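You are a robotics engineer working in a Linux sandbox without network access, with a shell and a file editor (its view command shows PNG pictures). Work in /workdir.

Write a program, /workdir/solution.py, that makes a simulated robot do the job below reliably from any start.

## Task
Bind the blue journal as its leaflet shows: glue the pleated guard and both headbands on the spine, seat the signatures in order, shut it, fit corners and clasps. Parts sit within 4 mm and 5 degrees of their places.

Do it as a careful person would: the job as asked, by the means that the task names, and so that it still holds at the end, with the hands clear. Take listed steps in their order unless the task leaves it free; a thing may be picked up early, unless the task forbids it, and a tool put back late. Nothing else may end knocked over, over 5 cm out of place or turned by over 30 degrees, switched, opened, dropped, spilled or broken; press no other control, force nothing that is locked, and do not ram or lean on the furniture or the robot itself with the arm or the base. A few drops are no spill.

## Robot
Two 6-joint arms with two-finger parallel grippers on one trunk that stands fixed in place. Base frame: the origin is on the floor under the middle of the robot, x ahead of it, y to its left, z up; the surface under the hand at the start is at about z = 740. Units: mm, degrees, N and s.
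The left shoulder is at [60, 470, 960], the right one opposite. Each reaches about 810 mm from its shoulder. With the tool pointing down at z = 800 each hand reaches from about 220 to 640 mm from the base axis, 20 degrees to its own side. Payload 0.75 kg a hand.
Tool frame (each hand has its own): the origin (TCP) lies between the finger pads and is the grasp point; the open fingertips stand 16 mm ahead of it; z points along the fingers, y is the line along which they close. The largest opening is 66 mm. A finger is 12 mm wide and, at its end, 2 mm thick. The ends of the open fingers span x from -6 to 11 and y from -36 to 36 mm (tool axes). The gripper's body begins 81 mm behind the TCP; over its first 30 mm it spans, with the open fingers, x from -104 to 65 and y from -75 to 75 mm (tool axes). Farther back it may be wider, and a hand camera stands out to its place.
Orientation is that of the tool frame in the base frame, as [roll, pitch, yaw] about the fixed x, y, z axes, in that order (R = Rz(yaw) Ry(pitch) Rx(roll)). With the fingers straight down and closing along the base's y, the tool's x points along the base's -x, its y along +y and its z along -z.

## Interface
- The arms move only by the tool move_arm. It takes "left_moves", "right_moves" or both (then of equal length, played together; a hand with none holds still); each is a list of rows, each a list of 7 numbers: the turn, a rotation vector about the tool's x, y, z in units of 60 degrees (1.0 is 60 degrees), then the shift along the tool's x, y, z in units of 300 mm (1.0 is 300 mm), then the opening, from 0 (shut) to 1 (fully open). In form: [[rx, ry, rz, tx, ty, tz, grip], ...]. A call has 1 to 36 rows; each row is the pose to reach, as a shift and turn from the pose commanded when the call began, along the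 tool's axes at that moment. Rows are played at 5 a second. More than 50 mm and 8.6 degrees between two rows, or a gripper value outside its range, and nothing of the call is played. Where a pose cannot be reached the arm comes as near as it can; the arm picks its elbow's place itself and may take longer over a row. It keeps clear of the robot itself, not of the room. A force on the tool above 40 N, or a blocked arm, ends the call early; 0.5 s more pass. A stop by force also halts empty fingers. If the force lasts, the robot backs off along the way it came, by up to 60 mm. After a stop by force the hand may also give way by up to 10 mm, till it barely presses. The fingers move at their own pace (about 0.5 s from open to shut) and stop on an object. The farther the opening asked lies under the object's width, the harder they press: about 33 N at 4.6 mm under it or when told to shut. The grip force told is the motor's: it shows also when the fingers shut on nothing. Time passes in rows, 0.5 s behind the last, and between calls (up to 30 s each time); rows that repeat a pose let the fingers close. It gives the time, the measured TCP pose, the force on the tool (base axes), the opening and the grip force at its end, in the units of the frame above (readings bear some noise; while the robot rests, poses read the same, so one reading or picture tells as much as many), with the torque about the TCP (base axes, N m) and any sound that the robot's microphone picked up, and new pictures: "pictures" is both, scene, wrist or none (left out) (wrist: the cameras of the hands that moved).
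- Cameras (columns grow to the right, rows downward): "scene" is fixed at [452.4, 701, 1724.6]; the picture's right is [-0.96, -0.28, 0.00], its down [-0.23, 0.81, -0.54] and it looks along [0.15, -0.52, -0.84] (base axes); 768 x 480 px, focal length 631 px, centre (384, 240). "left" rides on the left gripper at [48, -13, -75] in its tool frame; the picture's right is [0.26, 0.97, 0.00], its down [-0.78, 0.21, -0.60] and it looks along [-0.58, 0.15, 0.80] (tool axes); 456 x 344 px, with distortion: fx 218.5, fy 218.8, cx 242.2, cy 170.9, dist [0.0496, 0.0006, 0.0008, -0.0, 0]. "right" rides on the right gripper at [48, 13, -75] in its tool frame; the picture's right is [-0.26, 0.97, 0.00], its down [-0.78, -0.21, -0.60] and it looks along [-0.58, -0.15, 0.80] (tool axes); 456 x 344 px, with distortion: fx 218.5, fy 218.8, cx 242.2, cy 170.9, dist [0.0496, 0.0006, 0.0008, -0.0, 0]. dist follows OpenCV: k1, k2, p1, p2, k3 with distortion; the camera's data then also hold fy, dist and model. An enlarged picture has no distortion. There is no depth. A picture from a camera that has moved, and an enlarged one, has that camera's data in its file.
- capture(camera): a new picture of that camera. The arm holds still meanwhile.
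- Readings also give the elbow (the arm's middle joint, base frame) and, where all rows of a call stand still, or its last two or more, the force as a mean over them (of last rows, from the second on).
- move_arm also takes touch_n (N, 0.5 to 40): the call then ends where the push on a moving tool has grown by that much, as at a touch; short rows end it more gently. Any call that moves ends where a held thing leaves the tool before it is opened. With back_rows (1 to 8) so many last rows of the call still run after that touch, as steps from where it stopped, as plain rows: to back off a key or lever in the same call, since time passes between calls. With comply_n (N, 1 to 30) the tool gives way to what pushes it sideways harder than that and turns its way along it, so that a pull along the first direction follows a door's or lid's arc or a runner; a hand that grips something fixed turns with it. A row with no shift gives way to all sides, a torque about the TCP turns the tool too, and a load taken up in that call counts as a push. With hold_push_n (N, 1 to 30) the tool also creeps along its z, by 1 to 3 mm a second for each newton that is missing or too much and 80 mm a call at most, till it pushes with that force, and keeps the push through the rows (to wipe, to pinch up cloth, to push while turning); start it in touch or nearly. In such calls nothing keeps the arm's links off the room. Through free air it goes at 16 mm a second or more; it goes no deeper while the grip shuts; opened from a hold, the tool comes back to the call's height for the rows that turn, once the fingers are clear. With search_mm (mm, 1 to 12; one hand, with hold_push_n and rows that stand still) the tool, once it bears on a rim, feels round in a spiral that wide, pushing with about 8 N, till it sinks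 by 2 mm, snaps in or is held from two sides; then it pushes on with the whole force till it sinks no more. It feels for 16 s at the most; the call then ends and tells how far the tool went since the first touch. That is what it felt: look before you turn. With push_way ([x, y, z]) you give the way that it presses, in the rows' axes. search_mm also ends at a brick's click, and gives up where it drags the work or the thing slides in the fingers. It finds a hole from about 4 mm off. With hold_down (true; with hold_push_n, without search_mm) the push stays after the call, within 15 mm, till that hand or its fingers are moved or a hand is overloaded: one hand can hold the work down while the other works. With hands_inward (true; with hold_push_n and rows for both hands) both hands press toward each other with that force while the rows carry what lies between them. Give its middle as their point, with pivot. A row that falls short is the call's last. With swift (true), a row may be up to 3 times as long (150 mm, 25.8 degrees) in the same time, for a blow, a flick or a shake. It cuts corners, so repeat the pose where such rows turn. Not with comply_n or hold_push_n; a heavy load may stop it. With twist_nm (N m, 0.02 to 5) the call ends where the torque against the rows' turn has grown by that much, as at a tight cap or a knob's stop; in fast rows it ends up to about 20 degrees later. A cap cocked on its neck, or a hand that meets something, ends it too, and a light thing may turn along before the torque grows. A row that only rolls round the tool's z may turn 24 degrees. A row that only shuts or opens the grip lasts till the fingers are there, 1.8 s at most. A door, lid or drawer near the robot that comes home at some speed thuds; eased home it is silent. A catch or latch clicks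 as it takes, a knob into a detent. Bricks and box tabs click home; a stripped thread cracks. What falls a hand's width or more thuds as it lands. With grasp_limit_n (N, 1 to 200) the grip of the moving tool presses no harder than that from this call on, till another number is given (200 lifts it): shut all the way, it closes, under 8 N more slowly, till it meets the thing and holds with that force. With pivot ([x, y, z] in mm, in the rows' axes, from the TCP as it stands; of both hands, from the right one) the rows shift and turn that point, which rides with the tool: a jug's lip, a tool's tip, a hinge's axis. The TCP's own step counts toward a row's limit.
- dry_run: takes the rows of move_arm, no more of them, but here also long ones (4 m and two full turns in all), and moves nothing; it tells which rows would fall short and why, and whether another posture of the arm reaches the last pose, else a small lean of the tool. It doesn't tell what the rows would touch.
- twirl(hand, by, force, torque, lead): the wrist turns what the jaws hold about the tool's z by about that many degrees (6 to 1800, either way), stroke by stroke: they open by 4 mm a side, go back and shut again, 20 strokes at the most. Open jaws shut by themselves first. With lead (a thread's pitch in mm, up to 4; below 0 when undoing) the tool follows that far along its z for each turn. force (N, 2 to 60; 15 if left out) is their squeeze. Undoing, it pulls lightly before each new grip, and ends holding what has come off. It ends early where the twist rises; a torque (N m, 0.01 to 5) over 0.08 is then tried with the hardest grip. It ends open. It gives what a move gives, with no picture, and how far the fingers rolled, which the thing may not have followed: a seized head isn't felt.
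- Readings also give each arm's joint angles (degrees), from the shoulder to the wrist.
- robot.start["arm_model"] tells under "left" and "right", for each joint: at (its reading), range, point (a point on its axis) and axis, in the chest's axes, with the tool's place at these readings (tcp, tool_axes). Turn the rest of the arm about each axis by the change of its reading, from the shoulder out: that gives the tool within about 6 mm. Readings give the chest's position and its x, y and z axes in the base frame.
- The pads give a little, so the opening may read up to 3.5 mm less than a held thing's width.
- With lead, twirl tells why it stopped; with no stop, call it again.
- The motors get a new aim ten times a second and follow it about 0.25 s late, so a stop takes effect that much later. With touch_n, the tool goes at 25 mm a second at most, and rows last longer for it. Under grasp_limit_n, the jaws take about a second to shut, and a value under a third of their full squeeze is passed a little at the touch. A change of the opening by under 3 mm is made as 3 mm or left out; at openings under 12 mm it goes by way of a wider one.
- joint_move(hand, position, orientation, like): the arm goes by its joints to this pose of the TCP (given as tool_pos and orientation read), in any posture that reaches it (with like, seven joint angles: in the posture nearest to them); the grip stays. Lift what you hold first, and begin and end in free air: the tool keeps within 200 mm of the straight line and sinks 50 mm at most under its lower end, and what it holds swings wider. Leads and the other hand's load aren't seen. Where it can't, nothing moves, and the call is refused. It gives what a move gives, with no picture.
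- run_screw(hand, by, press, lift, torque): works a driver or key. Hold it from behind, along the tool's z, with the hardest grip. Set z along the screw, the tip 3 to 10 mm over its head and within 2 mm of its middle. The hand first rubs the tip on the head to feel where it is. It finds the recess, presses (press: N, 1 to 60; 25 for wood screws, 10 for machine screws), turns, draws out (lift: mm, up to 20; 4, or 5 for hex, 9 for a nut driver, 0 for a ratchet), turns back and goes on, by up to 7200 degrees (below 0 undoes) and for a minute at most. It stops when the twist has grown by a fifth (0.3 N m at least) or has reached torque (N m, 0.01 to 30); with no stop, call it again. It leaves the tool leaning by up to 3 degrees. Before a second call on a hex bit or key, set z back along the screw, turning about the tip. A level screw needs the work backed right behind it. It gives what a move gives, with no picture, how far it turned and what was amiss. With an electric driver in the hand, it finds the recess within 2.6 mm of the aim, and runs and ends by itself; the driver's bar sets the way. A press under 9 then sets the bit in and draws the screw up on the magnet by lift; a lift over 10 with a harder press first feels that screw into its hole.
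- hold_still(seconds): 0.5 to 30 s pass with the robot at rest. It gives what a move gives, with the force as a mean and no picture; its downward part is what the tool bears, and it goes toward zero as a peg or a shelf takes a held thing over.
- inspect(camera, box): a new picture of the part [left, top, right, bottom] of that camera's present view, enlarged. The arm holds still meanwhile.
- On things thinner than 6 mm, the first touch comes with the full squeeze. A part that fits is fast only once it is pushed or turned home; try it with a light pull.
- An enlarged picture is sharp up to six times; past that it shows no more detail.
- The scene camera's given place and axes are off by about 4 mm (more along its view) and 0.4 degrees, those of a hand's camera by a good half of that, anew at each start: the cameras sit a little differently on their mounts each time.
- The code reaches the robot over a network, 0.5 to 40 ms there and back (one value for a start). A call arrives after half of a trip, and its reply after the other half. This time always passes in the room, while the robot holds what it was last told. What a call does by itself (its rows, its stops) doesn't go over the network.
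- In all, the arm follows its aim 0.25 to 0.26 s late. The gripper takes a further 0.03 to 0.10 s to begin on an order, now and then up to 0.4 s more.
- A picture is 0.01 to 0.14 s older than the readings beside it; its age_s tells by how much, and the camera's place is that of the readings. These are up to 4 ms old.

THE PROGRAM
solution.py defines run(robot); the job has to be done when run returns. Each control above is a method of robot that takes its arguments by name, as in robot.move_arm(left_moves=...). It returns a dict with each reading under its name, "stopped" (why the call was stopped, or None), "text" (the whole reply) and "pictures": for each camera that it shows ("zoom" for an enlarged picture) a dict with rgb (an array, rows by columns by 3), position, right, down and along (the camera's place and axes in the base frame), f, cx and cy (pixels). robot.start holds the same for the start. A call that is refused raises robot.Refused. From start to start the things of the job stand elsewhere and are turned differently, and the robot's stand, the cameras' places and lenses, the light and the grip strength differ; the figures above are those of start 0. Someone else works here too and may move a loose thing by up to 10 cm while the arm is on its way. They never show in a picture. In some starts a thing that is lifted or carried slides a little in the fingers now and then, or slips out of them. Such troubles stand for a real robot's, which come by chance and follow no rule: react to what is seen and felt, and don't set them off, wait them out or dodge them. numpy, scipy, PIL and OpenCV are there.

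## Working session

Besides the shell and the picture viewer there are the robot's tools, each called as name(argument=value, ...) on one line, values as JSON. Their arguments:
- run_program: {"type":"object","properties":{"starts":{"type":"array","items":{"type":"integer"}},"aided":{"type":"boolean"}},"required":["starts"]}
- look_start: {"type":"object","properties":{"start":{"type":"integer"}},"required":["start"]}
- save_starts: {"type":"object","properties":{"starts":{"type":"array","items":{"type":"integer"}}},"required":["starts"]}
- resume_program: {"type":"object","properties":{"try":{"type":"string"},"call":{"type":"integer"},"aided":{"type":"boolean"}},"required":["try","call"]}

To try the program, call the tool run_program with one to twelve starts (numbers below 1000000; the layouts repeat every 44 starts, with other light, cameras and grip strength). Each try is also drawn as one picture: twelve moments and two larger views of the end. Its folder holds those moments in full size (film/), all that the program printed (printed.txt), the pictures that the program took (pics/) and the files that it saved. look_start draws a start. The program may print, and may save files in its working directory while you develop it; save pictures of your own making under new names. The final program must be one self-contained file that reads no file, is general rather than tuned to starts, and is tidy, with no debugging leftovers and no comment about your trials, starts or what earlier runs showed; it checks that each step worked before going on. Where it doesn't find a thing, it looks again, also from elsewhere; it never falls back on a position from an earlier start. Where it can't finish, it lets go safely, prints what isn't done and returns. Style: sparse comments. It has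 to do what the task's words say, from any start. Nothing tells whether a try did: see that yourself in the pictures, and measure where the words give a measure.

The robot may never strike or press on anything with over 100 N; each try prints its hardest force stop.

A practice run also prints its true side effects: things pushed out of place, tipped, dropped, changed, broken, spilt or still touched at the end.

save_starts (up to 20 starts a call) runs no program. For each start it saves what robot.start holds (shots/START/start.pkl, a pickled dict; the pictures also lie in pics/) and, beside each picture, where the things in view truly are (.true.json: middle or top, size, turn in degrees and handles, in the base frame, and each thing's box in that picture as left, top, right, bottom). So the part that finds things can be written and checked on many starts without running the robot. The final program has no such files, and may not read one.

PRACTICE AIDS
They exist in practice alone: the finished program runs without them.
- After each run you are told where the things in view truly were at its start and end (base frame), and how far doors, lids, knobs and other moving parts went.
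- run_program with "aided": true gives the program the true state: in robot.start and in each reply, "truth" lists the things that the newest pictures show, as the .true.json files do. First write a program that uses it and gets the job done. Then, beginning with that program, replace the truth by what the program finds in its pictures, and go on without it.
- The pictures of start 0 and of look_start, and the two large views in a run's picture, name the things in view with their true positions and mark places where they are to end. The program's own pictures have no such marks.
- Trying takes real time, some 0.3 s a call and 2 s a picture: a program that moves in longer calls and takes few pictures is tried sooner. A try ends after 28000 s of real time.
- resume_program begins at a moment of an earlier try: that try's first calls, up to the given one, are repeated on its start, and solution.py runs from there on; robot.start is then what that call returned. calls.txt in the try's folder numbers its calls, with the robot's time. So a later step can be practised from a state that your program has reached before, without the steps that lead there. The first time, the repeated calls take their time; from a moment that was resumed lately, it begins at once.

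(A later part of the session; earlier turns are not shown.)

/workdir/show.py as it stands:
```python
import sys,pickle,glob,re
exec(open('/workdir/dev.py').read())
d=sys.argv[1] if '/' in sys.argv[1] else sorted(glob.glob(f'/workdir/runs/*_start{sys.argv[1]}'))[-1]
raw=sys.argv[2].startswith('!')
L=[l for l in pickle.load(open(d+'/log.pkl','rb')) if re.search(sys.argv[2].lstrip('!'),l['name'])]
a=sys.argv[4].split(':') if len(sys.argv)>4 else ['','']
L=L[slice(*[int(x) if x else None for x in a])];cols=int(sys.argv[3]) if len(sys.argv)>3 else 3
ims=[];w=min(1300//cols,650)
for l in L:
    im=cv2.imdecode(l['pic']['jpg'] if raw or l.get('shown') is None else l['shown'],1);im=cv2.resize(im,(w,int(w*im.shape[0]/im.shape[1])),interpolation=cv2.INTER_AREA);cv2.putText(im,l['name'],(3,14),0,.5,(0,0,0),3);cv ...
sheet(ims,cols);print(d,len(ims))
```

```bash
cd /workdir && L=runs/069_start1103/log.txt; grep -nE 'GONE|^==|Trouble|  parts' $L | cut -c1-170; sed -n '/^== 14 /,$p' $L | grep -vE '^  (look|down|opened|find|lead [0-9]+ 0\.[0-5]|second|loc)' | cut -c1-180 | sed -E 's/-0\.0/0/g' | head -50; python3 show.py 1103 '^(35[3-9]|36[0-4]):' 4
```

```text
1:== 0 finding the binding board call 0 clock 0 cpu 1
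6:== 1 tidying the parts call 19 clock 15 cpu 4
35:  parts pleated guard [38.5 -179.8 -16.4] y102 T0; headband [-26.9 -378.3 -18.1] y20 T0; headband [17.7 -260.5 -18.1] y135 T0; clasp [-95.3 -201.0 -14.2] y94 T0; clasp
36:== 2 laying out guard and headbands call 52 clock 70 cpu 34
49:== 3 the pleated guard call 88 clock 121 cpu 41
83:== 4 a headband call 271 clock 320 cpu 64
87:  GONE share=0.19 n=94.50 what=clasp est=[297.0 -243.7 759.8][0.0 0.0] true=[290.0 -254.0 760.0]y-95T0
121:== 5 a headband call 433 clock 505 cpu 87
137:== 6 the red signature call 481 clock 557 cpu 95
158:== 7 the yellow signature call 581 clock 676 cpu 101
172:== 8 the green signature call 637 clock 732 cpu 107
186:== 9 the blue signature call 689 clock 783 cpu 111
201:== 10 the purple signature call 744 clock 846 cpu 117
225:Trouble: the purple signature does not go in
228:== 10 the purple signature call 842 clock 938 cpu 126
248:Trouble: the purple signature does not go in
251:== 10 the purple signature call 920 clock 1015 cpu 136
271:Trouble: the purple signature does not go in
274:== 10 the purple signature call 1005 clock 1097 cpu 144
284:== 11 shutting the front board call 1042 clock 1136 cpu 148
290:== 12 shutting the back board call 1062 clock 1168 cpu 150
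303:== 13 squaring the boards call 1119 clock 1250 cpu 152
314:== 14 a clasp call 1160 clock 1324 cpu 157
414:Trouble: a clasp was not to be found
417:== 14 a clasp call 1325 clock 1531 cpu 228
523:Trouble: a clasp was not to be found
526:== 14 a clasp call 1530 clock 1801 cpu 302
636:Trouble: a clasp was not to be found
639:== 14 a clasp call 1736 clock 2069 cpu 377
751:Trouble: a clasp was not to be found
754:== 14 a clasp call 1941 clock 2324 cpu 446
802:== 15 a clasp call 2082 clock 2503 cpu 489
826:Trouble: the clasp does not sit right
829:== 15 a clasp call 2158 clock 2618 cpu 512
864:Trouble: the clasp does not sit right
867:== 15 a clasp call 2259 clock 2748 cpu 540
884:Trouble: the binding board is not where it was
887:== 15 a clasp call 2318 clock 2821 cpu 555
890:Trouble: the binding board is not where it was
893:== 15 a clasp call 2333 clock 2834 cpu 558
896:Trouble: the binding board is not where it was
899:== 15 a clasp call 2348 clock 2848 cpu 562
902:Trouble: the binding board is not where it was
905:== 15 a clasp call 2363 clock 2861 cpu 565
908:Trouble: the binding board is not where it was
920:== end clock 2932 cpu 571
== 14 a clasp call 1160 clock 1324 cpu 157
  drag miss=[1.5 -2.6 0.0 0.0 0 0.2] p=[557.5 8.6 774.0]
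  at need:1861 < ready:1891 < fetch:1946 < fit:2005 < fit_clasp:2095
Trouble: a clasp was not to be found
== 14 a clasp call 1325 clock 1531 cpu 228
  drag miss=[-0.9 -0.2 0.0 0.0 0.0 0.0] p=[440.1 -59.7 774.0]
  drag miss=[1.3 -2.0 0.0 0.0 0 0.1] p=[557.3 9.2 774.0]
  at need:1861 < ready:1891 < fetch:1946 < fit:2005 < fit_clasp:2095
Trouble: a clasp was not to be found
== 14 a clasp call 1530 clock 1801 cpu 302
  drag miss=[-0.6 -0.2 0.0 0.0 0.0 0] p=[440.4 -59.8 774.0]
  drag miss=[1.4 1.5 0.0 0.0 0 0.1] p=[557.4 12.6 774.0]
  at need:1861 < ready:1891 < fetch:1946 < fit:2005 < fit_clasp:2095
Trouble: a clasp was not to be found
== 14 a clasp call 1736 clock 2069 cpu 377
  drag miss=[-1.2 -0.7 0.0 0.0 0.0 0] p=[439.8 -60.3 774.0]
  drag miss=[1.4 -1.8 0.0 0.0 0 0.0] p=[557.4 9.4 774.0]
  at need:1861 < ready:1891 < fetch:1946 < fit:2005 < fit_clasp:2095
Trouble: a clasp was not to be found
== 14 a clasp call 1941 clock 2324 cpu 446
  drag miss=[0.4 1.4 0.0 0.0 0.0 -0.1] p=[441.4 -58.2 774.0]
  lead 777 0.79 [-144.6 -214.7] clasp [-144.8 -199.9 -14.1] y85 T0
  plan what=clasp n=45.00 cost=3.00 awk=1.79 slants=[20.0 20.1] at=[0.0 0.0 -6.0] open=66.00
  plan what=clasp n=46.00 cost=3.00 awk=1.73 slants=[20.0 20.1] at=[0.0 0.0 -6.0] open=66.00
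  take end=[-0.3 0.3 0.4 0 0.1 0.5] gap=58.00 what=clasp est=[296.1 -258.9 759.9][0 0] true=[291.0 -254.0 760.0]y-96T0
  bring miss=[-0.2 -0.1 -0.4 -0.1 -0.2 0.1] what=clasp est=[472.1 -50.4 903.4][0.1 0.1] true=[467.0 -44.0 903.0]y90T1
  lower miss=[0.4 7.6 17.5 0.8 -1.0 -0.2] what=clasp est=[472.5 -47.2 896.9][0.8 -1.0] true=[468.0 -40.0 896.0]y90T1
  bring miss=[-0.2 0.0 -0.2 0 0.1 0.0] what=clasp est=[472.2 -51.5 903.5][-0.1 -0.2] true=[467.0 -43.0 903.0]y90T1
  lower miss=[0.3 0.4 0.4 -0.1 0.1 0.2] what=clasp est=[472.3 -53.1 879.7][-0.2 0] true=[467.0 -45.0 880.0]y90T1
  letgo miss=[0.3 0.4 0.4 -0.1 0.1 0.2] age=0.00 what=clasp est=[472.3 -53.1 879.7][-0.2 0] true=[467.0 -45.0 880.0]y90T1
  fitted share=0.56 mm=3.75 degrees=3.47 what=clasp est=[471.5 -53.9 876.1][3.4 0.3] true=[467.0 -44.0 877.0]y90T4 true [85.6, 83.6]
  fitted share=0.59 mm=3.19 degrees=3.05 what=clasp est=[471.5 -54.6 876.6][3.0 -0.4] true=[467.0 -44.0 877.0]y90T4 true [85.6, 83.6]
== 15 a clasp call 2082 clock 2503 cpu 489
  plan what=clasp n=58.00 cost=1.80 awk=1.36 slants=[10.0 10.1] at=[0.0 0.0 -6.0] open=66.00
  take end=[-0.5 0.6 0.5 -0.1 0.0 0.4] gap=58.00 what=clasp est=[346.2 -258.3 759.8][0.0 0.0] true=[341.0 -253.0 760.0]y-87T0
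  bring miss=[-0.3 -0.1 -0.7 -0.1 0 0.1] what=clasp est=[408.4 -49.1 903.7][0 0] true=[403.0 -42.0 903.0]y90T1
  lower miss=[-0.1 0.3 0.5 0.0 0 0.2] what=clasp est=[407.9 -52.4 879.7][-0.1 -0.1] true=[402.0 -45.0 879.0]y90T1
  letgo miss=[-0.1 0.3 0.5 0.0 0 0.2] age=0.00 what=clasp est=[407.9 -52.4 879.7][-0.1 -0.1] true=[402.0 -45.0 879.0]y90T1
  STRAYED what=clasp was=0.42 now=0.57
  fitted share=0.57 mm=6.66 degrees=6.14 what=clasp est=[405.8 -53.4 873.4][6.0 -0.2] true=[403.0 -44.0 876.0]y90T8 true [85.5, 83.4]
  fitted share=0.51 mm=4.51 degrees=4.62 what=clasp est=[407.3 -54.1 878.4][1.1 -4.3] true=[403.0 -44.0 876.0]y90T8 true [85.5, 83.4]
  at verify:2044 < fit:2020 < fit_clasp:2095
Trouble: the clasp does not sit right
== 15 a clasp call 2158 clock 2618 cpu 512
  plan what=clasp n=38.00 cost=2.14 awk=1.58 slants=[14.4 10.1] at=[0.0 0.0 -6.0] open=66.00
  plan what=clasp n=1248.00 cost=1.64 awk=1.60 slants=[9.4 5.0] at=[0.0 0.0 -6.0] open=66.00
  take end=[-0.4 -0.1 0.8 0 0 0.1] gap=58.50 what=clasp est=[407.6 -49.0 876.3][5.2 -4.3] true=[402.0 -44.0 875.0]y90T8
  lower miss=[0.2 -0.4 0.9 0 -0.2 -0.1] what=clasp est=[461.9 -258.3 760.8][0 -0.2] true=[455.0 -254.0 761.0]y59T2
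  plan what=clasp n=58.00 cost=1.90 awk=1.68 slants=[10.0 10.1] at=[0.0 0.0 -6.0] open=66.00
  take end=[0.5 1.0 1.2 0.3 0.0 -0.1] gap=58.00 what=clasp est=[461.5 -258.7 759.8][0.0 0.0] true=[455.0 -255.0 760.0]y58T0
/workdir/runs/069_start1103 12
```

View /workdir/v/m.png

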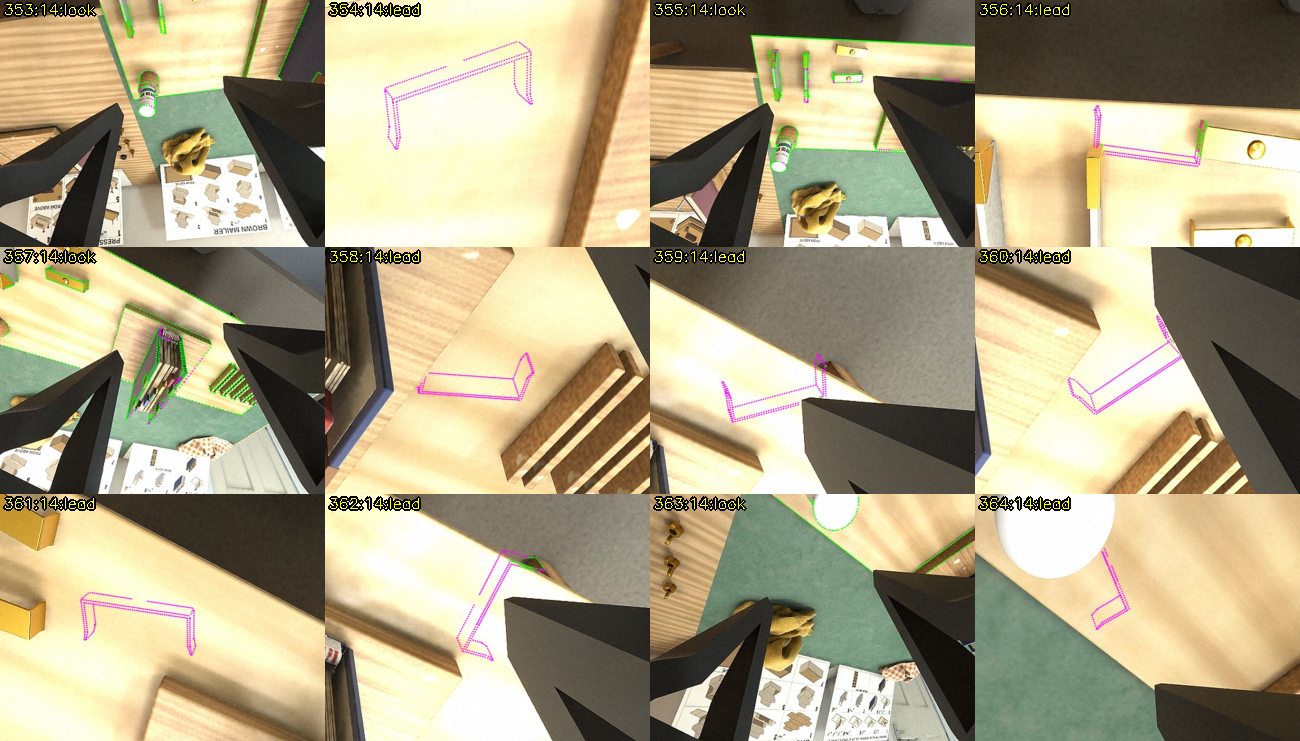

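```bash
cd /workdir && L=runs/069_start1103/log.txt; sed -n '202,283p' $L | grep -vE '^  (opened|plan|find)' | cut -c1-200 | sed -E 's/-0\.0/0/g; s/ what=signature//' | head -34; sed -n '864,890p' $L | cut -c1-170 | grep -v down
```

```text
  look241 0.79 | tool [0.2 0.0 -0.1 0.0 -0.1 0.0] | purple signature 0.76 [0.1 0 0.0 3.9 0 0.4]
  look243 0.81 | tool [0.4 0.2 -0.4 0.1 0 0.1] | purple signature 0.79 [0.2 -0.4 0.0 0 0 0.1]
  take end=[0.6 -0.5 0.5 0.1 0.0 0.1] gap=3.90 est=[431.5 365.7 800.4][3.9 0.0] true=[430.0 371.0 800.0]y-90T4
  look247 0.86 | tool [-0.2 -0.1 0.2 0.0 -0.1 0.0] | tool [0 0.3 0.3 0 0 0] | purple signature 0.83 [-0.7 0.9 0.7 -0.2 -0.4 0.4] | case 0.88 [-0.1 0 0 0.0 0.0 0]
  look251 0.82 | tool [0.0 -0.5 0.2 0.1 0 0.1] | tool [-0.3 0.1 0.2 0 0.0 0] | purple signature 0.82 [0.1 0.1 0 0.0 0.0 0.0] | case 0.82 [0.0 0.1 0 0 0.0 0.0]
  bring miss=[0.1 0.4 -0.6 -0.2 -0.3 0.0] est=[439.0 43.4 855.4][0.1 3.7] true=[436.0 48.0 855.0]y-89T4
  down 11:0,-0.5,0.4 8:0.0,-0.5,1.1 6:1.3,0.5,3.2 3:0.9,-0.2,3.1 0:1.9,-0.9,5.2
  lower miss=[1.0 -0.4 5.1 -0.3 -0.4 0.1] est=[440.8 42.8 845.2][-0.3 2.9] true=[437.0 47.0 845.0]y-89T3
  seat miss=[-1.6 -1.0 14.3 -0.3 3.1 0.1] astray=-0.86 aside=0.00 est=[440.8 42.8 845.2][-0.3 2.9] true=[437.0 47.0 845.0]y-89T3
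  look255 0.86 | tool [-0.2 0.0 0.3 0 -0.1 0.0] | tool [0.1 0.1 -0.1 0 0 0] | purple signature 0.82 [-0.1 -0.1 0.0 0.0 -0.1 0] | case 0.89 [-0.1 0 0.0 0.0 0 0]
  look259 0.83 | tool [-0.2 -0.3 -0.1 0.1 -0.1 0.0] | tool [-0.1 0.0 0.1 0.0 0.0 0] | purple signature 0.82 [0.0 0.1 0.1 0.0 -0.1 0.0] | case 0.83 [0.0 0.1 0 0 0.0 0.0]
  bring miss=[-0.2 -0.2 -0.6 0.3 -0.1 -0.1] est=[439.4 44.8 855.1][-0.3 3.5] true=[436.0 49.0 855.0]y-89T4
  down 11:1.0,-0.1,2.5 8:1.8,-0.1,4.2 6:1.2,-0.3,4.4 3:1.4,-0.8,6.7
  lower miss=[0.7 0.1 9.3 -0.4 -0.3 -0.1] est=[440.4 44.7 849.5][-0.5 3.0] true=[437.0 49.0 849.0]y-89T3
  seat miss=[-2.0 0.6 18.7 -0.4 3.2 -0.1] astray=0.52 aside=1.30 est=[440.4 44.7 849.5][-0.5 3.0] true=[437.0 49.0 849.0]y-89T3
  look263 0.86 | tool [-0.4 0.2 0.1 0 0 0.0] | tool [0.1 0 -0.1 0 0 0] | purple signature 0.83 [-0.1 0 0 0 -0.1 0] | case 0.88 [-0.1 0.2 0.0 0.0 0 0]
  look267 0.81 | tool [-0.1 -0.4 0.1 0.2 -0.1 0.2] | tool [0 0 0.1 0 0.0 0] | purple signature 0.82 [0.4 0 -0.2 0 0.1 0] | case 0.80 [0 0.3 0 0 0 0.1]
  bring miss=[0.1 0.3 -0.4 -0.2 -0.2 0.0] est=[439.0 42.7 855.0][0.2 3.5] true=[436.0 47.0 854.0]y-89T4
  down 11:0.5,-0.2,1.6 8:1.0,-0.5,2.8 6:1.0,-0.7,4.1 3:1.2,-0.7,4.9
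  lower miss=[0.8 -0.2 7.6 -0.3 -0.2 0.1] est=[440.2 42.2 847.8][-0.3 3.1] true=[437.0 47.0 847.0]y-89T3
  seat miss=[-2.2 -2.2 17.0 -0.3 3.3 0.1] astray=-2.05 aside=-1.30 est=[440.2 42.2 847.8][-0.3 3.1] true=[437.0 47.0 847.0]y-89T3
  at seat:2133
Trouble: the purple signature does not go in
== 10 the purple signature call 842 clock 938 cpu 126
  look272 0.86 | tool [0.3 0.9 0.1 0 -0.1 0.1] | tool [0.2 1.0 0.1 -0.1 0 -0.1] | purple signature 0.82 [-0.5 0.1 0.4 -0.1 -0.3 0] | case 0.88 [0.0 -0.2 0.0 0.0 0 -0.1]
  look276 0.82 | tool [0.1 -0.7 -0.1 0.1 -0.1 0.1] | tool [0.1 -0.1 0.2 0 0.0 0.0] | purple signature 0.82 [0.3 0.0 -0.2 0 0.2 0] | case 0.82 [0 0.2 0 0 0 0.1]
  bring miss=[-0.1 -0.1 0.1 -0.1 -0.2 -0.1] est=[439.9 44.7 854.5][0.0 3.6] true=[437.0 49.0 854.0]y-89T4
  down 11:0.1,0.3,0.1 8:0.2,0.2,0.6 6:1.1,0.1,3.0 3:1.7,-0.6,4.2 0:1.5,-1.0,4.8
  lower miss=[0.7 -0.4 4.7 -0.3 -0.4 0.1] est=[441.0 43.8 844.8][-0.4 3.0] true=[438.0 48.0 845.0]y-89T3
  seat miss=[-2.0 -1.1 14.0 -0.3 3.1 0.1] astray=-1.02 aside=0.00 est=[441.0 43.8 844.8][-0.4 3.0] true=[438.0 48.0 845.0]y-89T3
  look280 0.86 | tool [0.1 0.4 0.0 0 0.0 0] | tool [0.0 0.1 0.4 0 0 0] | purple signature 0.80 [-0.6 -0.1 0.4 0.1 -0.3 0.0] | case 0.88 [0.0 -0.2 0.0 0.0 0 0]
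  look284 0.82 | tool [0.1 -0.2 0.1 0.1 -0.1 0.0] | tool [0.0 0.0 0.2 0 0 0] | purple signature 0.74 [0.2 0 -0.1 0.0 0.1 0.0] | case 0.84 [0 0.1 0 0 0 0.0]
  bring miss=[-0.1 0.1 -0.3 0.2 -0.2 0.2] est=[439.9 45.7 854.9][-0.3 3.5] true=[436.0 50.0 854.0]y-89T4
  down 11:0.9,0.2,3.2 8:1.0,0,2.7 6:1.4,-0.1,4.1 3:1.4,-0.8,6.9
Trouble: the clasp does not sit right
  find what=binding board share=0.83 p=[442.2 -58.2 774.0] yaw=-0.05
  find what=case share=0.56 p=[440.7 -55.3 774.6] yaw=0.45
== 15 a clasp call 2259 clock 2748 cpu 540
  plan what=clasp n=39.00 cost=2.00 awk=1.54 slants=[11.3 10.0] at=[0.0 0.0 -6.0] open=66.00
  look862 0.64 | tool [0.2 -0.7 1.2 0.2 0.0 -0.3] | clasp 0.77 [-0.5 -0.0 -1.5 3.4 -1.0 -0.5]
  look864 0.66 | tool [-0.3 0.2 -0.7 0.0 0.1 -0.1] | clasp 0.79 [-0.1 0.5 -0.1 0.4 -0.3 -0.0]
  take end=[-0.4 -1.3 1.1 -0.0 0.3 0.0] gap=58.00 what=clasp est=[408.2 -48.5 876.1][4.7 -2.6] true=[403.0 -42.0 876.0]y90T7
  loc 865 left 0.51 1936 [-0.4 -0.4 -1.4 -1.1 -0.0 0.8]
  look868 0.57 | tool [-0.1 -0.7 -0.2 0.3 -0.2 0.5] | tool [4.2 2.7 -3.4 -1.8 0.6 0.4] | clasp 0.73 [0.4 0.1 0.1 0.6 -0.9 0.3] | case 0.51 [0.9 0.2 0.1 -0.0 0.0 1.1] | fr
  loc 869 left 0.53 1594 [-0.7 -0.7 0.1 0.0 -0.1 0.1]
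  look872 0.6 | tool [1.0 0.6 0.1 -0.1 0.2 0.0] | tool [-1.2 -0.1 -0.7 -0.0 -0.2 0.0] | clasp 0.72 [0.1 0.0 -0.1 0.2 0.3 0.2] | case 0.55 [-0.3 -0.9 0.0 0.0 0.0 -0.3] | f
  bring miss=[-0.2 -0.1 -0.7 0.0 -0.2 -0.0] what=clasp est=[409.6 -44.9 903.6][-0.2 0.2] true=[403.0 -39.0 903.0]y90T2
  lower miss=[0.2 0.4 0.2 0.1 -0.1 0.0] what=clasp est=[409.7 -48.4 879.3][-0.2 -0.1] true=[403.0 -43.0 878.0]y90T2
  letgo miss=[0.2 0.4 0.2 0.1 -0.1 0.0] age=0.00 what=clasp est=[409.7 -48.4 879.3][-0.2 -0.1] true=[403.0 -43.0 878.0]y90T2
  opened [1.1 -1.4 -0.6 -0.4 -0.3 -0.1]
  loc 873 right 0.53 2430 [-0.5 -7.7 -0.4 1.1 -0.1 -0.1]
  loc 873 left 0.4 2402 [-1.2 -4.0 -0.0 -0.9 -0.1 0.2]
  at locate:1008 < look:1016 < look:1354 < verify:2030 < fit:2020 < fit_clasp:2095
Trouble: the binding board is not where it was
  find what=binding board share=0.83 p=[442.4 -58.7 774.0] yaw=-0.06
  find what=case share=0.52 p=[440.9 -53.7 774.7] yaw=0.44
== 15 a clasp call 2318 clock 2821 cpu 555
  loc 875 left 0.44 2298 [0.9 -0.9 -0.1 -0.3 -0.0 -0.2]
  at locate:1008 < look:1016 < look:1354 < verify:2030 < fit:2020 < fit_clasp:2095
Trouble: the binding board is not where it was
```

```bash
cd /workdir && wc -l src/*.py && cat src/i_job.py
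```

```text
    91 src/a_geom.py
   397 src/b_fit.py
    83 src/c_models.py
    45 src/d_kin.py
   279 src/e_hand.py
   254 src/f_bench.py
   281 src/g_find.py
   351 src/h_grasp.py
   548 src/i_job.py
  2329 total


# ---------------------------------------------------------------- the job

# The lines of glue for each place on the spine, and how far the bottle leans outward there to clear the guard.
BEADS = {'guard': [((-65, 8), (65, 8), 0), ((-65, -8), (65, -8), 0)],
         **{('band', way): [((81 * way, -13), (81 * way, 14), 25 * way)] for way in (1, -1)}}
OPEN_TIME = 250
# How far over its place a headband is at most meant to be let go, for the fingers to clear the guard.
BAND_DROP = {1: 5.5, -1: 3.5}
HALF_TURN = pose(R=rot(180 * Z))
WORKING_REACH = 560
SHUT = 90.3
# Parts that may shift where they sit are too unsure to find a camera by.
NO_MARK = spread(1.2, 1)


def amiss(part, goals):
    """How far a part is from the nearest of its goals, in mm and degrees."""
    return min(((np.linalg.norm(part.middle - apply(T, part.shape.middle)), np.linalg.norm(gap_between(part.T, T)[3:]))
                for T in goals), key=sum)


class Job(Handler):
    def __init__(self, robot):
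        super().__init__(robot)
        small = spread((0.7, 0.7, 0.3), 0.7)
        for y, (x, yaw) in product(STANDS, ((-140, 180), (-50, 0))):
            self.add('corner', CORNER, pose([x, y, 14], rot(yaw * Z)), small, spread(0.15, 0.3))
        self.bottle = self.add('glue bottle', BOTTLE, pose([*HOLDER, DECK + 12.3]), spread((0.7, 0.7, 0.3), (1, 1, 0.01)))
        self.signatures = [self.add(f'{colour} signature', SIGNATURES[colour], pose([-10, y, DECK]),
                                    spread((2, 0.6, 0.05), (3, 0.05, 0.4)), spread((0.4, 0.1, 0.02), (0.4, 0.01, 0.1)))
                           for colour, y in zip(ORDER, RACK)]
        self.home, self.upset, self.glued = None, False, {}
        self.fitted, self.flaws = {}, []

    def steps(self):
        steps = [('finding the binding board', self.begin), ('tidying the parts', partial(self.attempt, self.tidy, 3)),
                 ('laying out guard and headbands', self.lay_out), ('the pleated guard', self.fit_guard)]
        steps += [('a headband', partial(self.fit_band, way)) for way in (1, -1)]
        steps += [(f'the {colour} signature', partial(self.seat, k)) for k, colour in enumerate(ORDER)]
        steps += [(f'shutting the {cover.name}', partial(self.shut, hand, cover)) for hand, cover in zip(self.hands, self.covers)]
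        steps += [('squaring the boards', partial(self.square, 89.4))]
        steps += [('a clasp', partial(self.fit_clasp, x)) for x in (32, -32)]
        steps += [('a corner', partial(self.fit_corner, cover, way)) for cover in self.covers for way in (1, -1)]
        return steps + [('the last squaring of the boards', partial(self.square, 89))]

    # -- getting ready

    def begin(self):
        for hand in self.hands:
            hand.find_mount()
        self.find(self.board, self.marks(), 240, (-8, -4, 0, 4, 8))
        self.park()
        self.find_board(8, (0,))
        self.table.T = self.board.T
        self.read_rack(self.signatures)

    def tidy(self):
        """Parts that would be pushed aside or be hard to get at once the binding board is moved go to free places on it.

        Those behind it can wait."""
        self.put_away()
        for _ in range(3):
            self.survey()
            parts = [part for part in self.things() if part.shape in LOOSE and part.parent is self.board]
            for part in parts:
                x = apply(part.local, part.shape.middle)[0]
                if part in self.parts and (not self.settled(part) or (x < -100 and self.cramped(part))):
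                    self.rearrange(part, 12 if x > 100 else np.inf)
            if all(part in self.parts for part in parts):
                break

    def need(self, shapes):
        """Makes sure that the loose parts of these kinds are known; they show best where the binding board stood at first."""
        self.survey(shapes)
        for shape in self.missing(shapes):
            self.slide_back()
            self.tidy()
            raise Trouble(f'a {LOOSE[shape][0]} was not to be found')

    def cramped(self, part):
        now, self.board.T = self.board.T, self.berth(self.right)
        plan = self.plan(self.right, part, [part.T])
        self.board.T = now
        return plan.awkwardness > 5

    def berth(self, hand):
        """A place for the binding board where the hand reaches the spine well."""
        if np.linalg.norm((self.board.p - shoulder(hand.side))[:2]) < WORKING_REACH + 22:
            return self.board.T
        x = max(self.table.p[0] - 115, 365)
        y = shoulder(1)[1] - np.sqrt(WORKING_REACH ** 2 - min(x - shoulder(1)[0], 480) ** 2)
        return pose([x, hand.side * y * (y > 20), LEVEL])

    def station(self, hand):
        if not np.allclose(self.berth(hand), self.board.T):
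            self.put_away()
            self.home = self.board.T if self.home is None else self.home
            self.drag(self.berth(hand))

    def spare(self, shape):
        """The parts of that kind that are not fitted yet; one that sits badly comes before the others."""
        parts = [part for part in self.of(shape) if part not in self.fitted.values()]
        return [part for part in parts if part.parent is self.spine] or parts

    def ready(self, shape, goals, count=1):
        """Plans, best first, to bring that many spare parts to one of the goals; awkward parts are laid down afresh."""
        for limit in (6, 9, np.inf, np.inf):
            self.need({shape} & set(LOOSE))
            plans = sorted(((self.plan(self.right, part, goals, yielding=self.covers * (shape is CLASP)), part) for part in self.spare(shape)),
                           key=lambda option: option[0].cost)[:count]
            awkward = [part for plan, part in plans if plan.awkwardness >= limit or (shape in LOOSE and part.R[2, 2] < 0.999)]
            if plans and not awkward:
                return plans
            if shape in LOOSE and not any(self.rearrange(part) for part in awkward) and limit > 6:
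                self.doubt(awkward[0])
        if shape in LOOSE:
            self.slide_back()
            self.tidy()
        raise Trouble('there is no way to take the part')

    def band_goals(self, way, up=0):
        """A headband stands against the guard's end."""
        x = 79.7 + max(way * sum(guard.local[0, 3] for guard in self.of(GUARD) if guard.parent is self.spine), 0)
        return [self.spine.T @ pose([way * x, 0, up]) @ turn for turn in (np.eye(4), HALF_TURN)]

    def guard_goals(self):
        return [self.spine.T, self.spine.T @ HALF_TURN]

    def lay_out(self):
        """Makes sure that guard and headbands can go straight on once the glue is laid."""
        self.station(self.right)
        self.put_away()
        self.need(LOOSE)
        self.ready(GUARD, self.guard_goals())
        dummy = Body('guard', GUARD, parent=self.spine)
        self.obstacles.append(dummy)
        try:
            self.ready(BAND, self.band_goals(1, BAND_DROP[1]))
            self.ready(BAND, self.band_goals(-1, BAND_DROP[-1]), 2)
        finally:
            self.obstacles.remove(dummy)

    # -- the steps

    def put_away(self, but=None):
        """Puts back what the hands hold, unless it is of that kind."""
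        for hand in self.hands:
            part = hand.held
            if part and part.shape is not but:
                self.set_down(hand, self.place_for(hand) if part.shape in LOOSE else part.origin, 40 if part is self.bottle else 24)

    def fetch(self, shape, goals):
        """Gets a part of that kind into the right hand; gives the index of the goal that suits the grip."""
        hand = self.right
        self.station(hand)
        self.put_away(but=shape)
        if hand.held:
            poses = [goal @ inv(hand.held.local) for goal in goals()]
            for k in np.argsort([strain(hand, T) for T in poses]):
                if strain(hand, poses[k]) < 40 and self.room(hand, poses[k], but=[hand.held] + self.covers, most=1) > -1:
                    return k
            self.put_away()
        plan, part = self.ready(shape, goals())[0]
        self.take(hand, part, plan.grip, *((15, 50) if shape is BOTTLE else ()))
        return plan.goal

    def glue_age(self, place):
        return self.right.reply['clock'] - min(self.glued.get(bead, -np.inf) for bead in BEADS[place])

    def glue(self, places):
        for bead in (bead for place in places for bead in BEADS[place]):
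            if self.right.reply['clock'] - self.glued.get(bead, -np.inf) > 70:
                for height in (1.5, 0.7, 0):
                    self.lay_bead(bead, height)
                    laid = self.right.reply['clock']
                    if self.shows_glue(bead):
                        break
                else:
                    self.flaws.append('the glue does not show everywhere')
                self.glued[bead] = laid
        self.put_away()

    def lay_bead(self, bead, height):
        hand, (A, B) = self.right, (np.r_[end, height] for end in bead[:2])
        turns, run = [rot(bead[2] * Y) @ rot(yaw * Z) for yaw in range(0, 360, 15)], 5 * unit(B - A)
        R = turns[self.fetch(BOTTLE, lambda: [self.spine.T @ pose(B, R) for R in turns])]
        self.bring(hand, lambda: self.spine.T @ pose(A - run, R), 5, self.of(GUARD) * bool(bead[2]), 1.5 * run - 7 * Z)
        at = lambda p: self.spine.T @ pose(p, R) @ inv(self.bottle.local)
        for p in (A - run / 2 + 2.5 * Z, A):
            hand.step(at(p))
            hand.adapt(0.4)
        for p in np.linspace(A, B, int(np.linalg.norm(B - A) / 17) + 2)[1:]:
            hand.line(at(p), 3)
            self.note('down', None, miss=np.r_[p[0] + p[1], hand.tool.p - hand.meant[:3, 3]])
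            hand.adapt(0.4)
        hand.shift(25 * Z, 8)
        self.travel(hand, self.hover(hand, at(B - 45 * Y), 35))

    def shows_glue(self, bead):
        """Whether the picture ripples along the bead, as it doesn't on bare paper."""
        def ripples(A, B, pieces):
            lines = np.linspace(A, B, int(2 * np.linalg.norm(B - A))) + np.outer([-2, 0, 2], np.cross(Z, unit(B - A)))[:, None]
            blue = np.log(view.sample(view.project(apply(self.spine.T, lines))[0])[..., 2] + 14)
            return sorted(piece.mean(1).max() for piece in np.array_split(np.abs(blue - cv2.blur(blue, (15, 1))), pieces, 1))

        A, B = (np.r_[end, 1] for end in bead[:2])
        bare = np.array([(A + B) / 2 * [0.7, 0, 0] + [x, 37, 0] for x in (-20, 20)])
        eyes = self.watch(self.right, apply(self.spine.T, (A + B) / 2), self.right.meant, 70 + 1.3 * max(bead[2], 0))
        spots = [apply(self.spine.T, np.vstack([A, B, bare])), self.bottle.corners]
        view, pieces = self.see(eyes[::-1], self.bottle, [self.spine], spots).views[1], 2 if bead[2] else 5
        self.note('glue', view, bead=1000 * np.array(ripples(A, B, pieces)), bare=1000 * np.array(ripples(*bare, 3)))
        return ripples(A, B, pieces)[(pieces - 1) // 2] > 2 * ripples(*bare, 3)[1] + 0.003

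    def fit(self, place, shape, goals, put_on, also=(), drop=0):
        """Fits a part of that kind at one of the goals, which are one and the same place turned about.

        put_on(goal, tries) brings it to where it can be let go, drop over the goal, and tells whether that worked."""
        hand, glued = self.right, place in BEADS
        if place not in self.fitted:
            if glued and self.glue_age(place) > OPEN_TIME - 75:
                self.glue([other for other in BEADS if other not in self.fitted and (other == 'guard') == (place == 'guard')])
            k = self.fetch(shape, lambda: [above(T, drop) for T in goals()])
            part, goal = hand.held, lambda: goals()[k]
            for tries in range(3):
                if put_on(goal, tries):
                    break
                hand.shift(((goal() @ inv(part.local))[2, 3] + 32 - hand.meant[2, 3]) * Z, 5)
            else:
                raise Trouble(f'the {part.name} did not go on')
            if glued and self.glue_age(place) > OPEN_TIME:
                raise Trouble('the glue has stood too long')
            self.note('letgo', None, part=part, miss=gap_between(part.T, goal()), age=self.glue_age(place) if glued else 0)
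            self.spine.cov = self.spine.cov + FLAT * (shape is BAND)
            self.fitted[place] = part
            self.release(hand, self.spine)
            part.T = nudge(goal(), gap_between(part.T, goal()) * [1, 1, 0, 0, 0, 1])
        self.verify(place, goals, also)

    def verify(self, place, goals, also):
        """Looks at how a part sits, and from elsewhere if it seems not to. One that is stuck nearly right has to stay."""
        hand, part, glued = self.right, self.fitted[place], place in BEADS
        landed, tilt = part.local, 0.3 if glued else 1.5
        part.play, part.stray = spread((0.2, 0.2, 0.05), (0.03, 0.03, 0.2)), spread(4, 10)
        for yaw in (70, 35):
            part.local, part.cov = landed, spread((1, 1, 0.6), (tilt, tilt, 1))
            eyes = self.watch(hand, part.middle, hand.meant, yaw)
            seen = self.look(eyes, [part, self.spine, *also], close_ups(part.shape, [part.T])).share(part)
            mm, degrees = amiss(part, goals())
            self.note('fitted', None, part=part, share=seen, mm=mm, degrees=degrees)
            if part.shape is not GUARD:
                part.cov = NO_MARK
            if seen > 0.3 and mm < 3.7 and degrees < (8 if part.shape is CORNER else 4.7):
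                return
            hand.line(self.hover(hand, hand.meant, 25), 10)
        if glued and seen > 0.3 and mm < 8 and degrees < 30:
            return self.flaws.append(f'the {part.name} is not quite in its place')
        del self.fitted[place]
        if seen <= 0.3:
            part.attach(self.board)
            self.doubt(part)
        raise Trouble(f'the {part.name} does not sit right')

    def fit_guard(self):
        hand = self.right

        def put_on(goal, tries):
            """It drops the last bit, so that it lies flat when the glue takes; the arm is relaxed lest it creep on meanwhile."""
            self.bring(hand, goal, 11)
            for limit in np.linspace(0.4, 1, 6) + tries / 2:
                T = above(goal() @ inv(hand.held.local), 5)
                hand.settle(T, -7 * Z, tries=1)
                hand.relax()
                miss = gap_between(T, hand.tool.T)
                self.note('down', None, miss=np.r_[limit, -miss[:3]])
                if np.linalg.norm(miss * [0.5, 1, 0.2, 0.3, 0.3, 0.6]) < limit:
                    return True
            return False

        self.fit('guard', GUARD, self.guard_goals, put_on, drop=5)
        guard = self.fitted['guard']
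        if abs(heading(guard.local)) > 90:
            guard.local = guard.local @ HALF_TURN
        guard.play, guard.stray = spread(0.03, 0.03), spread(1, 1)

    def fit_band(self, way):
        hand, guards = self.right, self.of(GUARD)

        def put_on(goal, tries):
            """It comes down as low as the fingers clear the guard, and a little off that; touching it, it would tip when let go."""
            outward = way * self.spine.R[:, 0]
            at = lambda: pose(np.clip(1 + way * guards[0].local[0, 3], 0, 1) * outward) @ goal() @ inv(hand.held.local)
            self.bring(hand, lambda: pose(2.5 * outward) @ goal(), 21, guards)
            drop = next((up for up in np.arange(4, 7.5, 0.5) if self.room(hand, above(at(), up), but=[hand.held], most=1) > 0.1), 7.5)
            return self.lower(hand, at(), drop) < 4 and self.edge_over(hand, at()) < (1.4, 2, np.inf)[tries]

        self.fit(('band', way), BAND, lambda: self.band_goals(way), put_on, guards, BAND_DROP[way])

    def slip_on(self, goal, tries, up, cover=None, aside=0 * X):
        """Lowers a corner over that board's edge, or a clasp over both; it draws what it holds upright on the way."""
        hand = self.right
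        target = lambda: pose((1 + 0.6 * tries) * aside) @ goal()
        self.bring(hand, target, up, self.covers)
        for board in [cover] if cover else self.covers:
            self.swung(board, SHUT if cover else max(self.angle(board), SHUT))
        return self.lower(hand, target() @ inv(hand.held.local), 0) < 5 + 2 * tries

    def fore_edge(self):
        return np.mean([apply(cover.T, [0, 112.3, -2]) for cover in self.covers], 0)

    def fit_clasp(self, x):
        goals = lambda: [pose(self.fore_edge(), self.spine.R) @ pose(x * X) @ turn for turn in (np.eye(4), HALF_TURN)]
        self.fit(('clasp', x), CLASP, goals, partial(self.slip_on, up=24), self.covers)

    def fit_corner(self, cover, way):
        """It is kept a little off the board's end, where it would jam."""
        place = pose([85 * way, 112, -2], rot(-90 * X) @ rot(90 * (1 - way) * Z))
        self.fit((cover, way), CORNER, lambda: [cover.T @ place], partial(self.slip_on, up=28, cover=cover, aside=way * cover.R[:, 0]), self.covers)
        self.fitted[cover, way].attach(cover)

    def seat(self, k):
        """One end goes into the pleat first and slides up to the guard's end wall; then the other end fits, too.

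        If it lands on a fold, the next try keeps a little away from that side."""
        hand, signature, guard = self.left, self.signatures[k], self.fitted['guard']
        way = 1 if self.spine.local[0, 3] < 0 else -1
        slot = lambda x, z, tilt, y=0: guard.T @ pose([way * (73 + x), PITCH * (2 - k) + y, z], rot(way * tilt * Y)) @ pose(-way * 73 * X)
        astray = lambda: apply(inv(slot(0, 0, 0)) @ signature.T, way * 73 * X)[1]
        self.station(hand)
        if signature not in self.fitted:
            if hand.held is not signature:
                plan = self.plan(hand, signature, [slot(0, 6, 2)], lift=45)
                if plan.grip is None:
                    raise Trouble(f'there is no way to take the {signature.name}')
                self.take(hand, signature, plan.grip)
            aside = 0
            for _ in range(3):
                entry = lambda: slot(-3.5, 9.5, 3.5, aside)
                self.bring(hand, entry, 14, [guard] * (k == 0), np.array([0, 5.0, -6]))
                blocked = self.lower(hand, entry() @ inv(signature.local), 0) > 4 or abs(astray()) > PITCH / 2
                for waypoint in ((1, 9.5, 3.5), (1, 8, 0), (0.5, 5, 0)):
                    if not blocked:
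                        hand.step(slot(*waypoint) @ inv(signature.local))
                        blocked = hand.tool.p[2] - hand.meant[2, 3] > 4
                self.note('seat', None, part=signature, miss=gap_between(signature.T, slot(0, 4.3, 0)), astray=astray(), aside=aside)
                if not blocked:
                    break
                aside = -1.3 * np.sign(astray())
                hand.shift(25 * Z, 6)
            else:
                raise Trouble(f'the {signature.name} does not go in')
            self.fitted[signature] = signature
            self.release(hand, guard)
            signature.cov = spread(1, (3, 1, 1))
        eyes = self.watch(hand, signature.middle, hand.meant)
        fit = self.look(eyes, [signature, self.spine], [signature.corners])
        signature.cov = NO_MARK
        mm, degrees = amiss(signature, [slot(0, 4.3, 0)])
        self.note('seated', None, part=signature, share=fit.share(signature), mm=mm, degrees=degrees, d=gap_between(signature.T, slot(0, 4.3, 0)))
        if mm > 4 or degrees > 5 or fit.share(signature) < 0.3:
            del self.fitted[signature]
            raise Trouble(f'the {signature.name} does not sit right')

    def hinge(self, cover):
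        return pose(R=rot(180 * self.covers.index(cover) * Z)) @ pose(23 * Y)

    def angle(self, cover):
        return rotvec((inv(self.hinge(cover)) @ cover.local)[:3, :3])[0]

    def swung(self, cover, angle):
        cover.cov = cover.cov + cover.play * min((angle - self.angle(cover)) ** 2 / 2, 4)
        cover.local = self.hinge(cover) @ pose(R=rot(angle * X))

    def shut(self, hand, cover):
        """The lower finger of the open hand goes under the board's edge as a ramp and lifts it round."""
        def at(angle, manner, back=0, under=0):
            x, yaw, slope, roll = manner
            R = rot(yaw * hand.side * Z) @ rot(slope * X) @ np.c_[-X, -Z, -Y] @ rot(roll * Z)
            tip = np.array([PINCH[0], -33 * np.sign(R[2, 1]), 16])
            p = rot(angle * X) @ [x * hand.side, 112 if angle < slope else 94, -4] + 18 * R[:, 2] * (angle < slope)
            return self.spine.T @ self.hinge(cover) @ pose(p - R @ tip - back * R[:, 2] - under * Z, R)

        def cost(manner):
            ease = min(hand.ease(at(angle, manner)) for angle in (0, 30, 60, 90))
            room = min(self.room(hand, at(first, manner, back, 3), 66) for back in (0, 15, 30))
            return 80 / max(ease, 0.01) + 3 / max(room, 0.01) + abs(manner[0]) / 30 + manner[1] / 20

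        self.station(hand)
        first = min(max(self.angle(cover), 0), 80)
        manner = min(product((0, -20, -50, 20), (0, 15), (35, 40, 45), (0, 180)), key=cost)
        self.note('shut', None, manner=manner, cost=cost(manner))
        if self.apart(hand, at(90, manner)) < APART:
            self.travel(hand.mate, self.parking(hand.mate, [0]))
        hand.jaws(66)
        self.travel(hand, above(at(first, manner, 35, 3), 30))
        if self.measure_angle(hand, cover) < first - 5 or first + 5 < self.angle(cover) < 80:
            raise Trouble(f'the {cover.name} has swung')
        hand.settle(at(first, manner, 30, 3), tries=2)
        hand.line(at(first, manner, 0, 3), 5)
        out = self.spine.R[:, 1] * hand.side
        for angles in np.array_split(np.linspace(first, 90, int((90 - first) / 2.5) + 2), 3):
            hand.follow([hand.joints_for(at(angle, manner)) for angle in angles])
        hand.step(at(SHUT + 0.3, manner))
        hand.shift(25 * out, 4)
        hand.shift(30 * Z)
        self.swung(cover, 89)
        if self.measure_angle(hand, cover) < 86:
            raise Trouble(f'the {cover.name} is not upright')

    def square(self, least):
        """Boards that lean outward, under that angle, are pressed upright between the fingers."""
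        self.station(self.right)
        for slack in (0, 0.4, 1):
            for hand, cover, angle in zip(self.hands, self.covers, self.sight_boards()):
                if angle < 87.8 and ('clasp', 32) not in self.fitted:
                    self.shut(hand, cover)
            if all(self.angle(cover) > least - slack for cover in self.covers):
                return
            self.press_boards(self.right)
        raise Trouble('the boards do not stay upright')

    def sight_boards(self):
        """Their angles, seen from the end of the journal."""
        T = self.viewpoint(self.right, apply(self.spine.T, [-85, 0, 50]), 190, 45, 0)
        if T is None:
            raise Trouble('the end of the journal cannot be seen')
        self.travel(self.right, T)
        for body in [self.spine] + self.covers:
            body.cov = body.cov + 3 * body.play
        self.look([self.right], [self.spine] + self.covers, [apply(self.spine.T, box((-85, -60), 35, (-6, 116)))])
        self.note('square', None, angles=[self.angle(cover) for cover in self.covers])
        return [self.angle(cover) for cover in self.covers]

    def press_boards(self, hand):
        grip = self.plan(hand, self.spine, [self.spine.T], [Hold((0, 0, 107), Y, 54, 0)], yielding=self.covers).grip
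        if grip is None:
            raise Trouble('there is no way to take the boards')
        at = lambda up: over(self.spine.T @ grip.pose, up)
        hand.jaws(66)
        eyes = self.approach(hand, self.hover(hand, at(0), 30), at(0)[:3, 3], at(0))
        hand.settle(at(20), tries=1)
        self.look(eyes, self.covers, [at(0)[:3, 3] + box(45, 45, 25)])
        hand.settle(pose((self.fore_edge() - self.spine.p) * [1, 1, 0]) @ at(20))
        if self.lower(hand, at(0), 0) < 5:
            for gap in (62, 58.3, 54.6):
                hand.jaws(gap)
        self.note('pressed', None, miss=gap_between(hand.tool.T, at(0)), gap=hand.gap)
        hand.jaws(66)
        hand.line(self.hover(hand, at(0), 35), 6)
        for cover in self.covers:
            self.swung(cover, max(self.angle(cover), SHUT))

    def measure_angle(self, hand, cover):
        fit = self.look([hand], [cover, self.spine], [cover.corners])
        options = [(fit.share(cover), cover.local)]
        for angle in range(0, 96, 4) if fit.share(cover) < 0.45 else ():
            cover.local = self.hinge(cover) @ pose(R=rot(angle * X))
            prior = cover.T, 9 * turned(cover.play, self.spine.R)
            options.append((refine(fit.views, [cover], self.everything(), {cover: prior}).share() - 0.1, cover.local))
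        cover.local = max(options, key=lambda option: option[0])[1]
        self.note('cover', None, share=fit.share(cover), angle=self.angle(cover))
        return self.angle(cover)

    # -- when things go wrong, and at the end

    def fallen(self, part):
        """Where to look for a part that has slipped: where it came from; a signature that was over the guard, in the pleat below."""
        part.attach(self.board)
        if part.shape not in LOOSE:
            place = part.origin
            if part in self.signatures and abs(apply(inv(self.spine.T), part.middle)[1]) < 4 * PITCH:
                guard, self.fitted[part] = self.fitted['guard'], part
                part.attach(guard)
                place = pose([0, PITCH * np.clip(round(apply(part.local, 5 * Z)[1] / PITCH), -2, 2), 4.3])
            part.local, (part.cov, part.play), part.stray = place, part.seating, spread(6, 8)
        self.doubt(part)

    def withdraw(self, hand):
        """Up and away from the bench, wherever things may now be."""
        if hand.dropped:
            part, hand.held = hand.held, None
            self.fallen(part)
        if not hand.held and hand.grip == 0:
            hand.relax()
            hand.jaws(hand.gap + 7)
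        hand.step(hand.tool.T)
        if self.bottom(hand, hand.tool.T) < self.top() + 20:
            hand.line(self.hover(hand, hand.meant, 45), 8)
            hand.line(self.raised(hand, hand.meant, self.top() + 25), 18)

    def recover(self):
        for hand in self.hands:
            self.withdraw(hand)
        self.park()
        before, lay, case = self.board.T, self.spine.local, [b for b in self.things() if b.rides(self.spine)]
        self.find_board(130, range(-21, 22, 3), case)
        if np.abs(gap_between(self.board.T, before)).max() > 5:
            self.unsettle()
        self.find(self.spine, case, 110, range(-30, 31, 5))
        if np.abs(gap_between(self.spine.local, lay)).max() < 3:
            self.spine.local = lay
        self.spine.cov = self.spine.cov + self.spine.play
        self.upset = False

    def attempt(self, step, tries=7):
        for _ in range(tries):
            try:
                if self.upset:
                    self.recover()
                step()
                return True
            except (Trouble, self.robot.Refused, ValueError, LookupError) as trouble:
                print(f'Trouble: {trouble}')
                self.upset = True
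        return False

    def slide_back(self):
        self.put_away()
        if self.home is not None and np.abs(gap_between(self.home, self.board.T)).max() > 15:
            self.drag(self.home)

    def let_go(self):
        """The last resort: what a hand still holds is lowered where it was taken."""
        for hand in self.hands:
            if hand.held:
                T = self.board.T @ hand.held.taken
                self.travel(hand, self.hover(hand, T, 40))
                self.lower(hand, T, 0)
                self.release(hand, self.board)

    def work(self):
        steps, undone = self.steps(), []
        for k, (_, step) in enumerate(steps):
            if not self.attempt(step):
                undone = [name for name, _ in steps[k:]]
                break
        if not self.attempt(self.slide_back, 3):
            undone.append('putting things back')
            self.upset = False
            self.attempt(self.let_go, 2)
        self.attempt(self.park, 2)
        undone += self.flaws
        print('Not done: ' + '; '.join(undone) if undone else 'The journal is bound.')


def run(robot):
    Job(robot).work()
```

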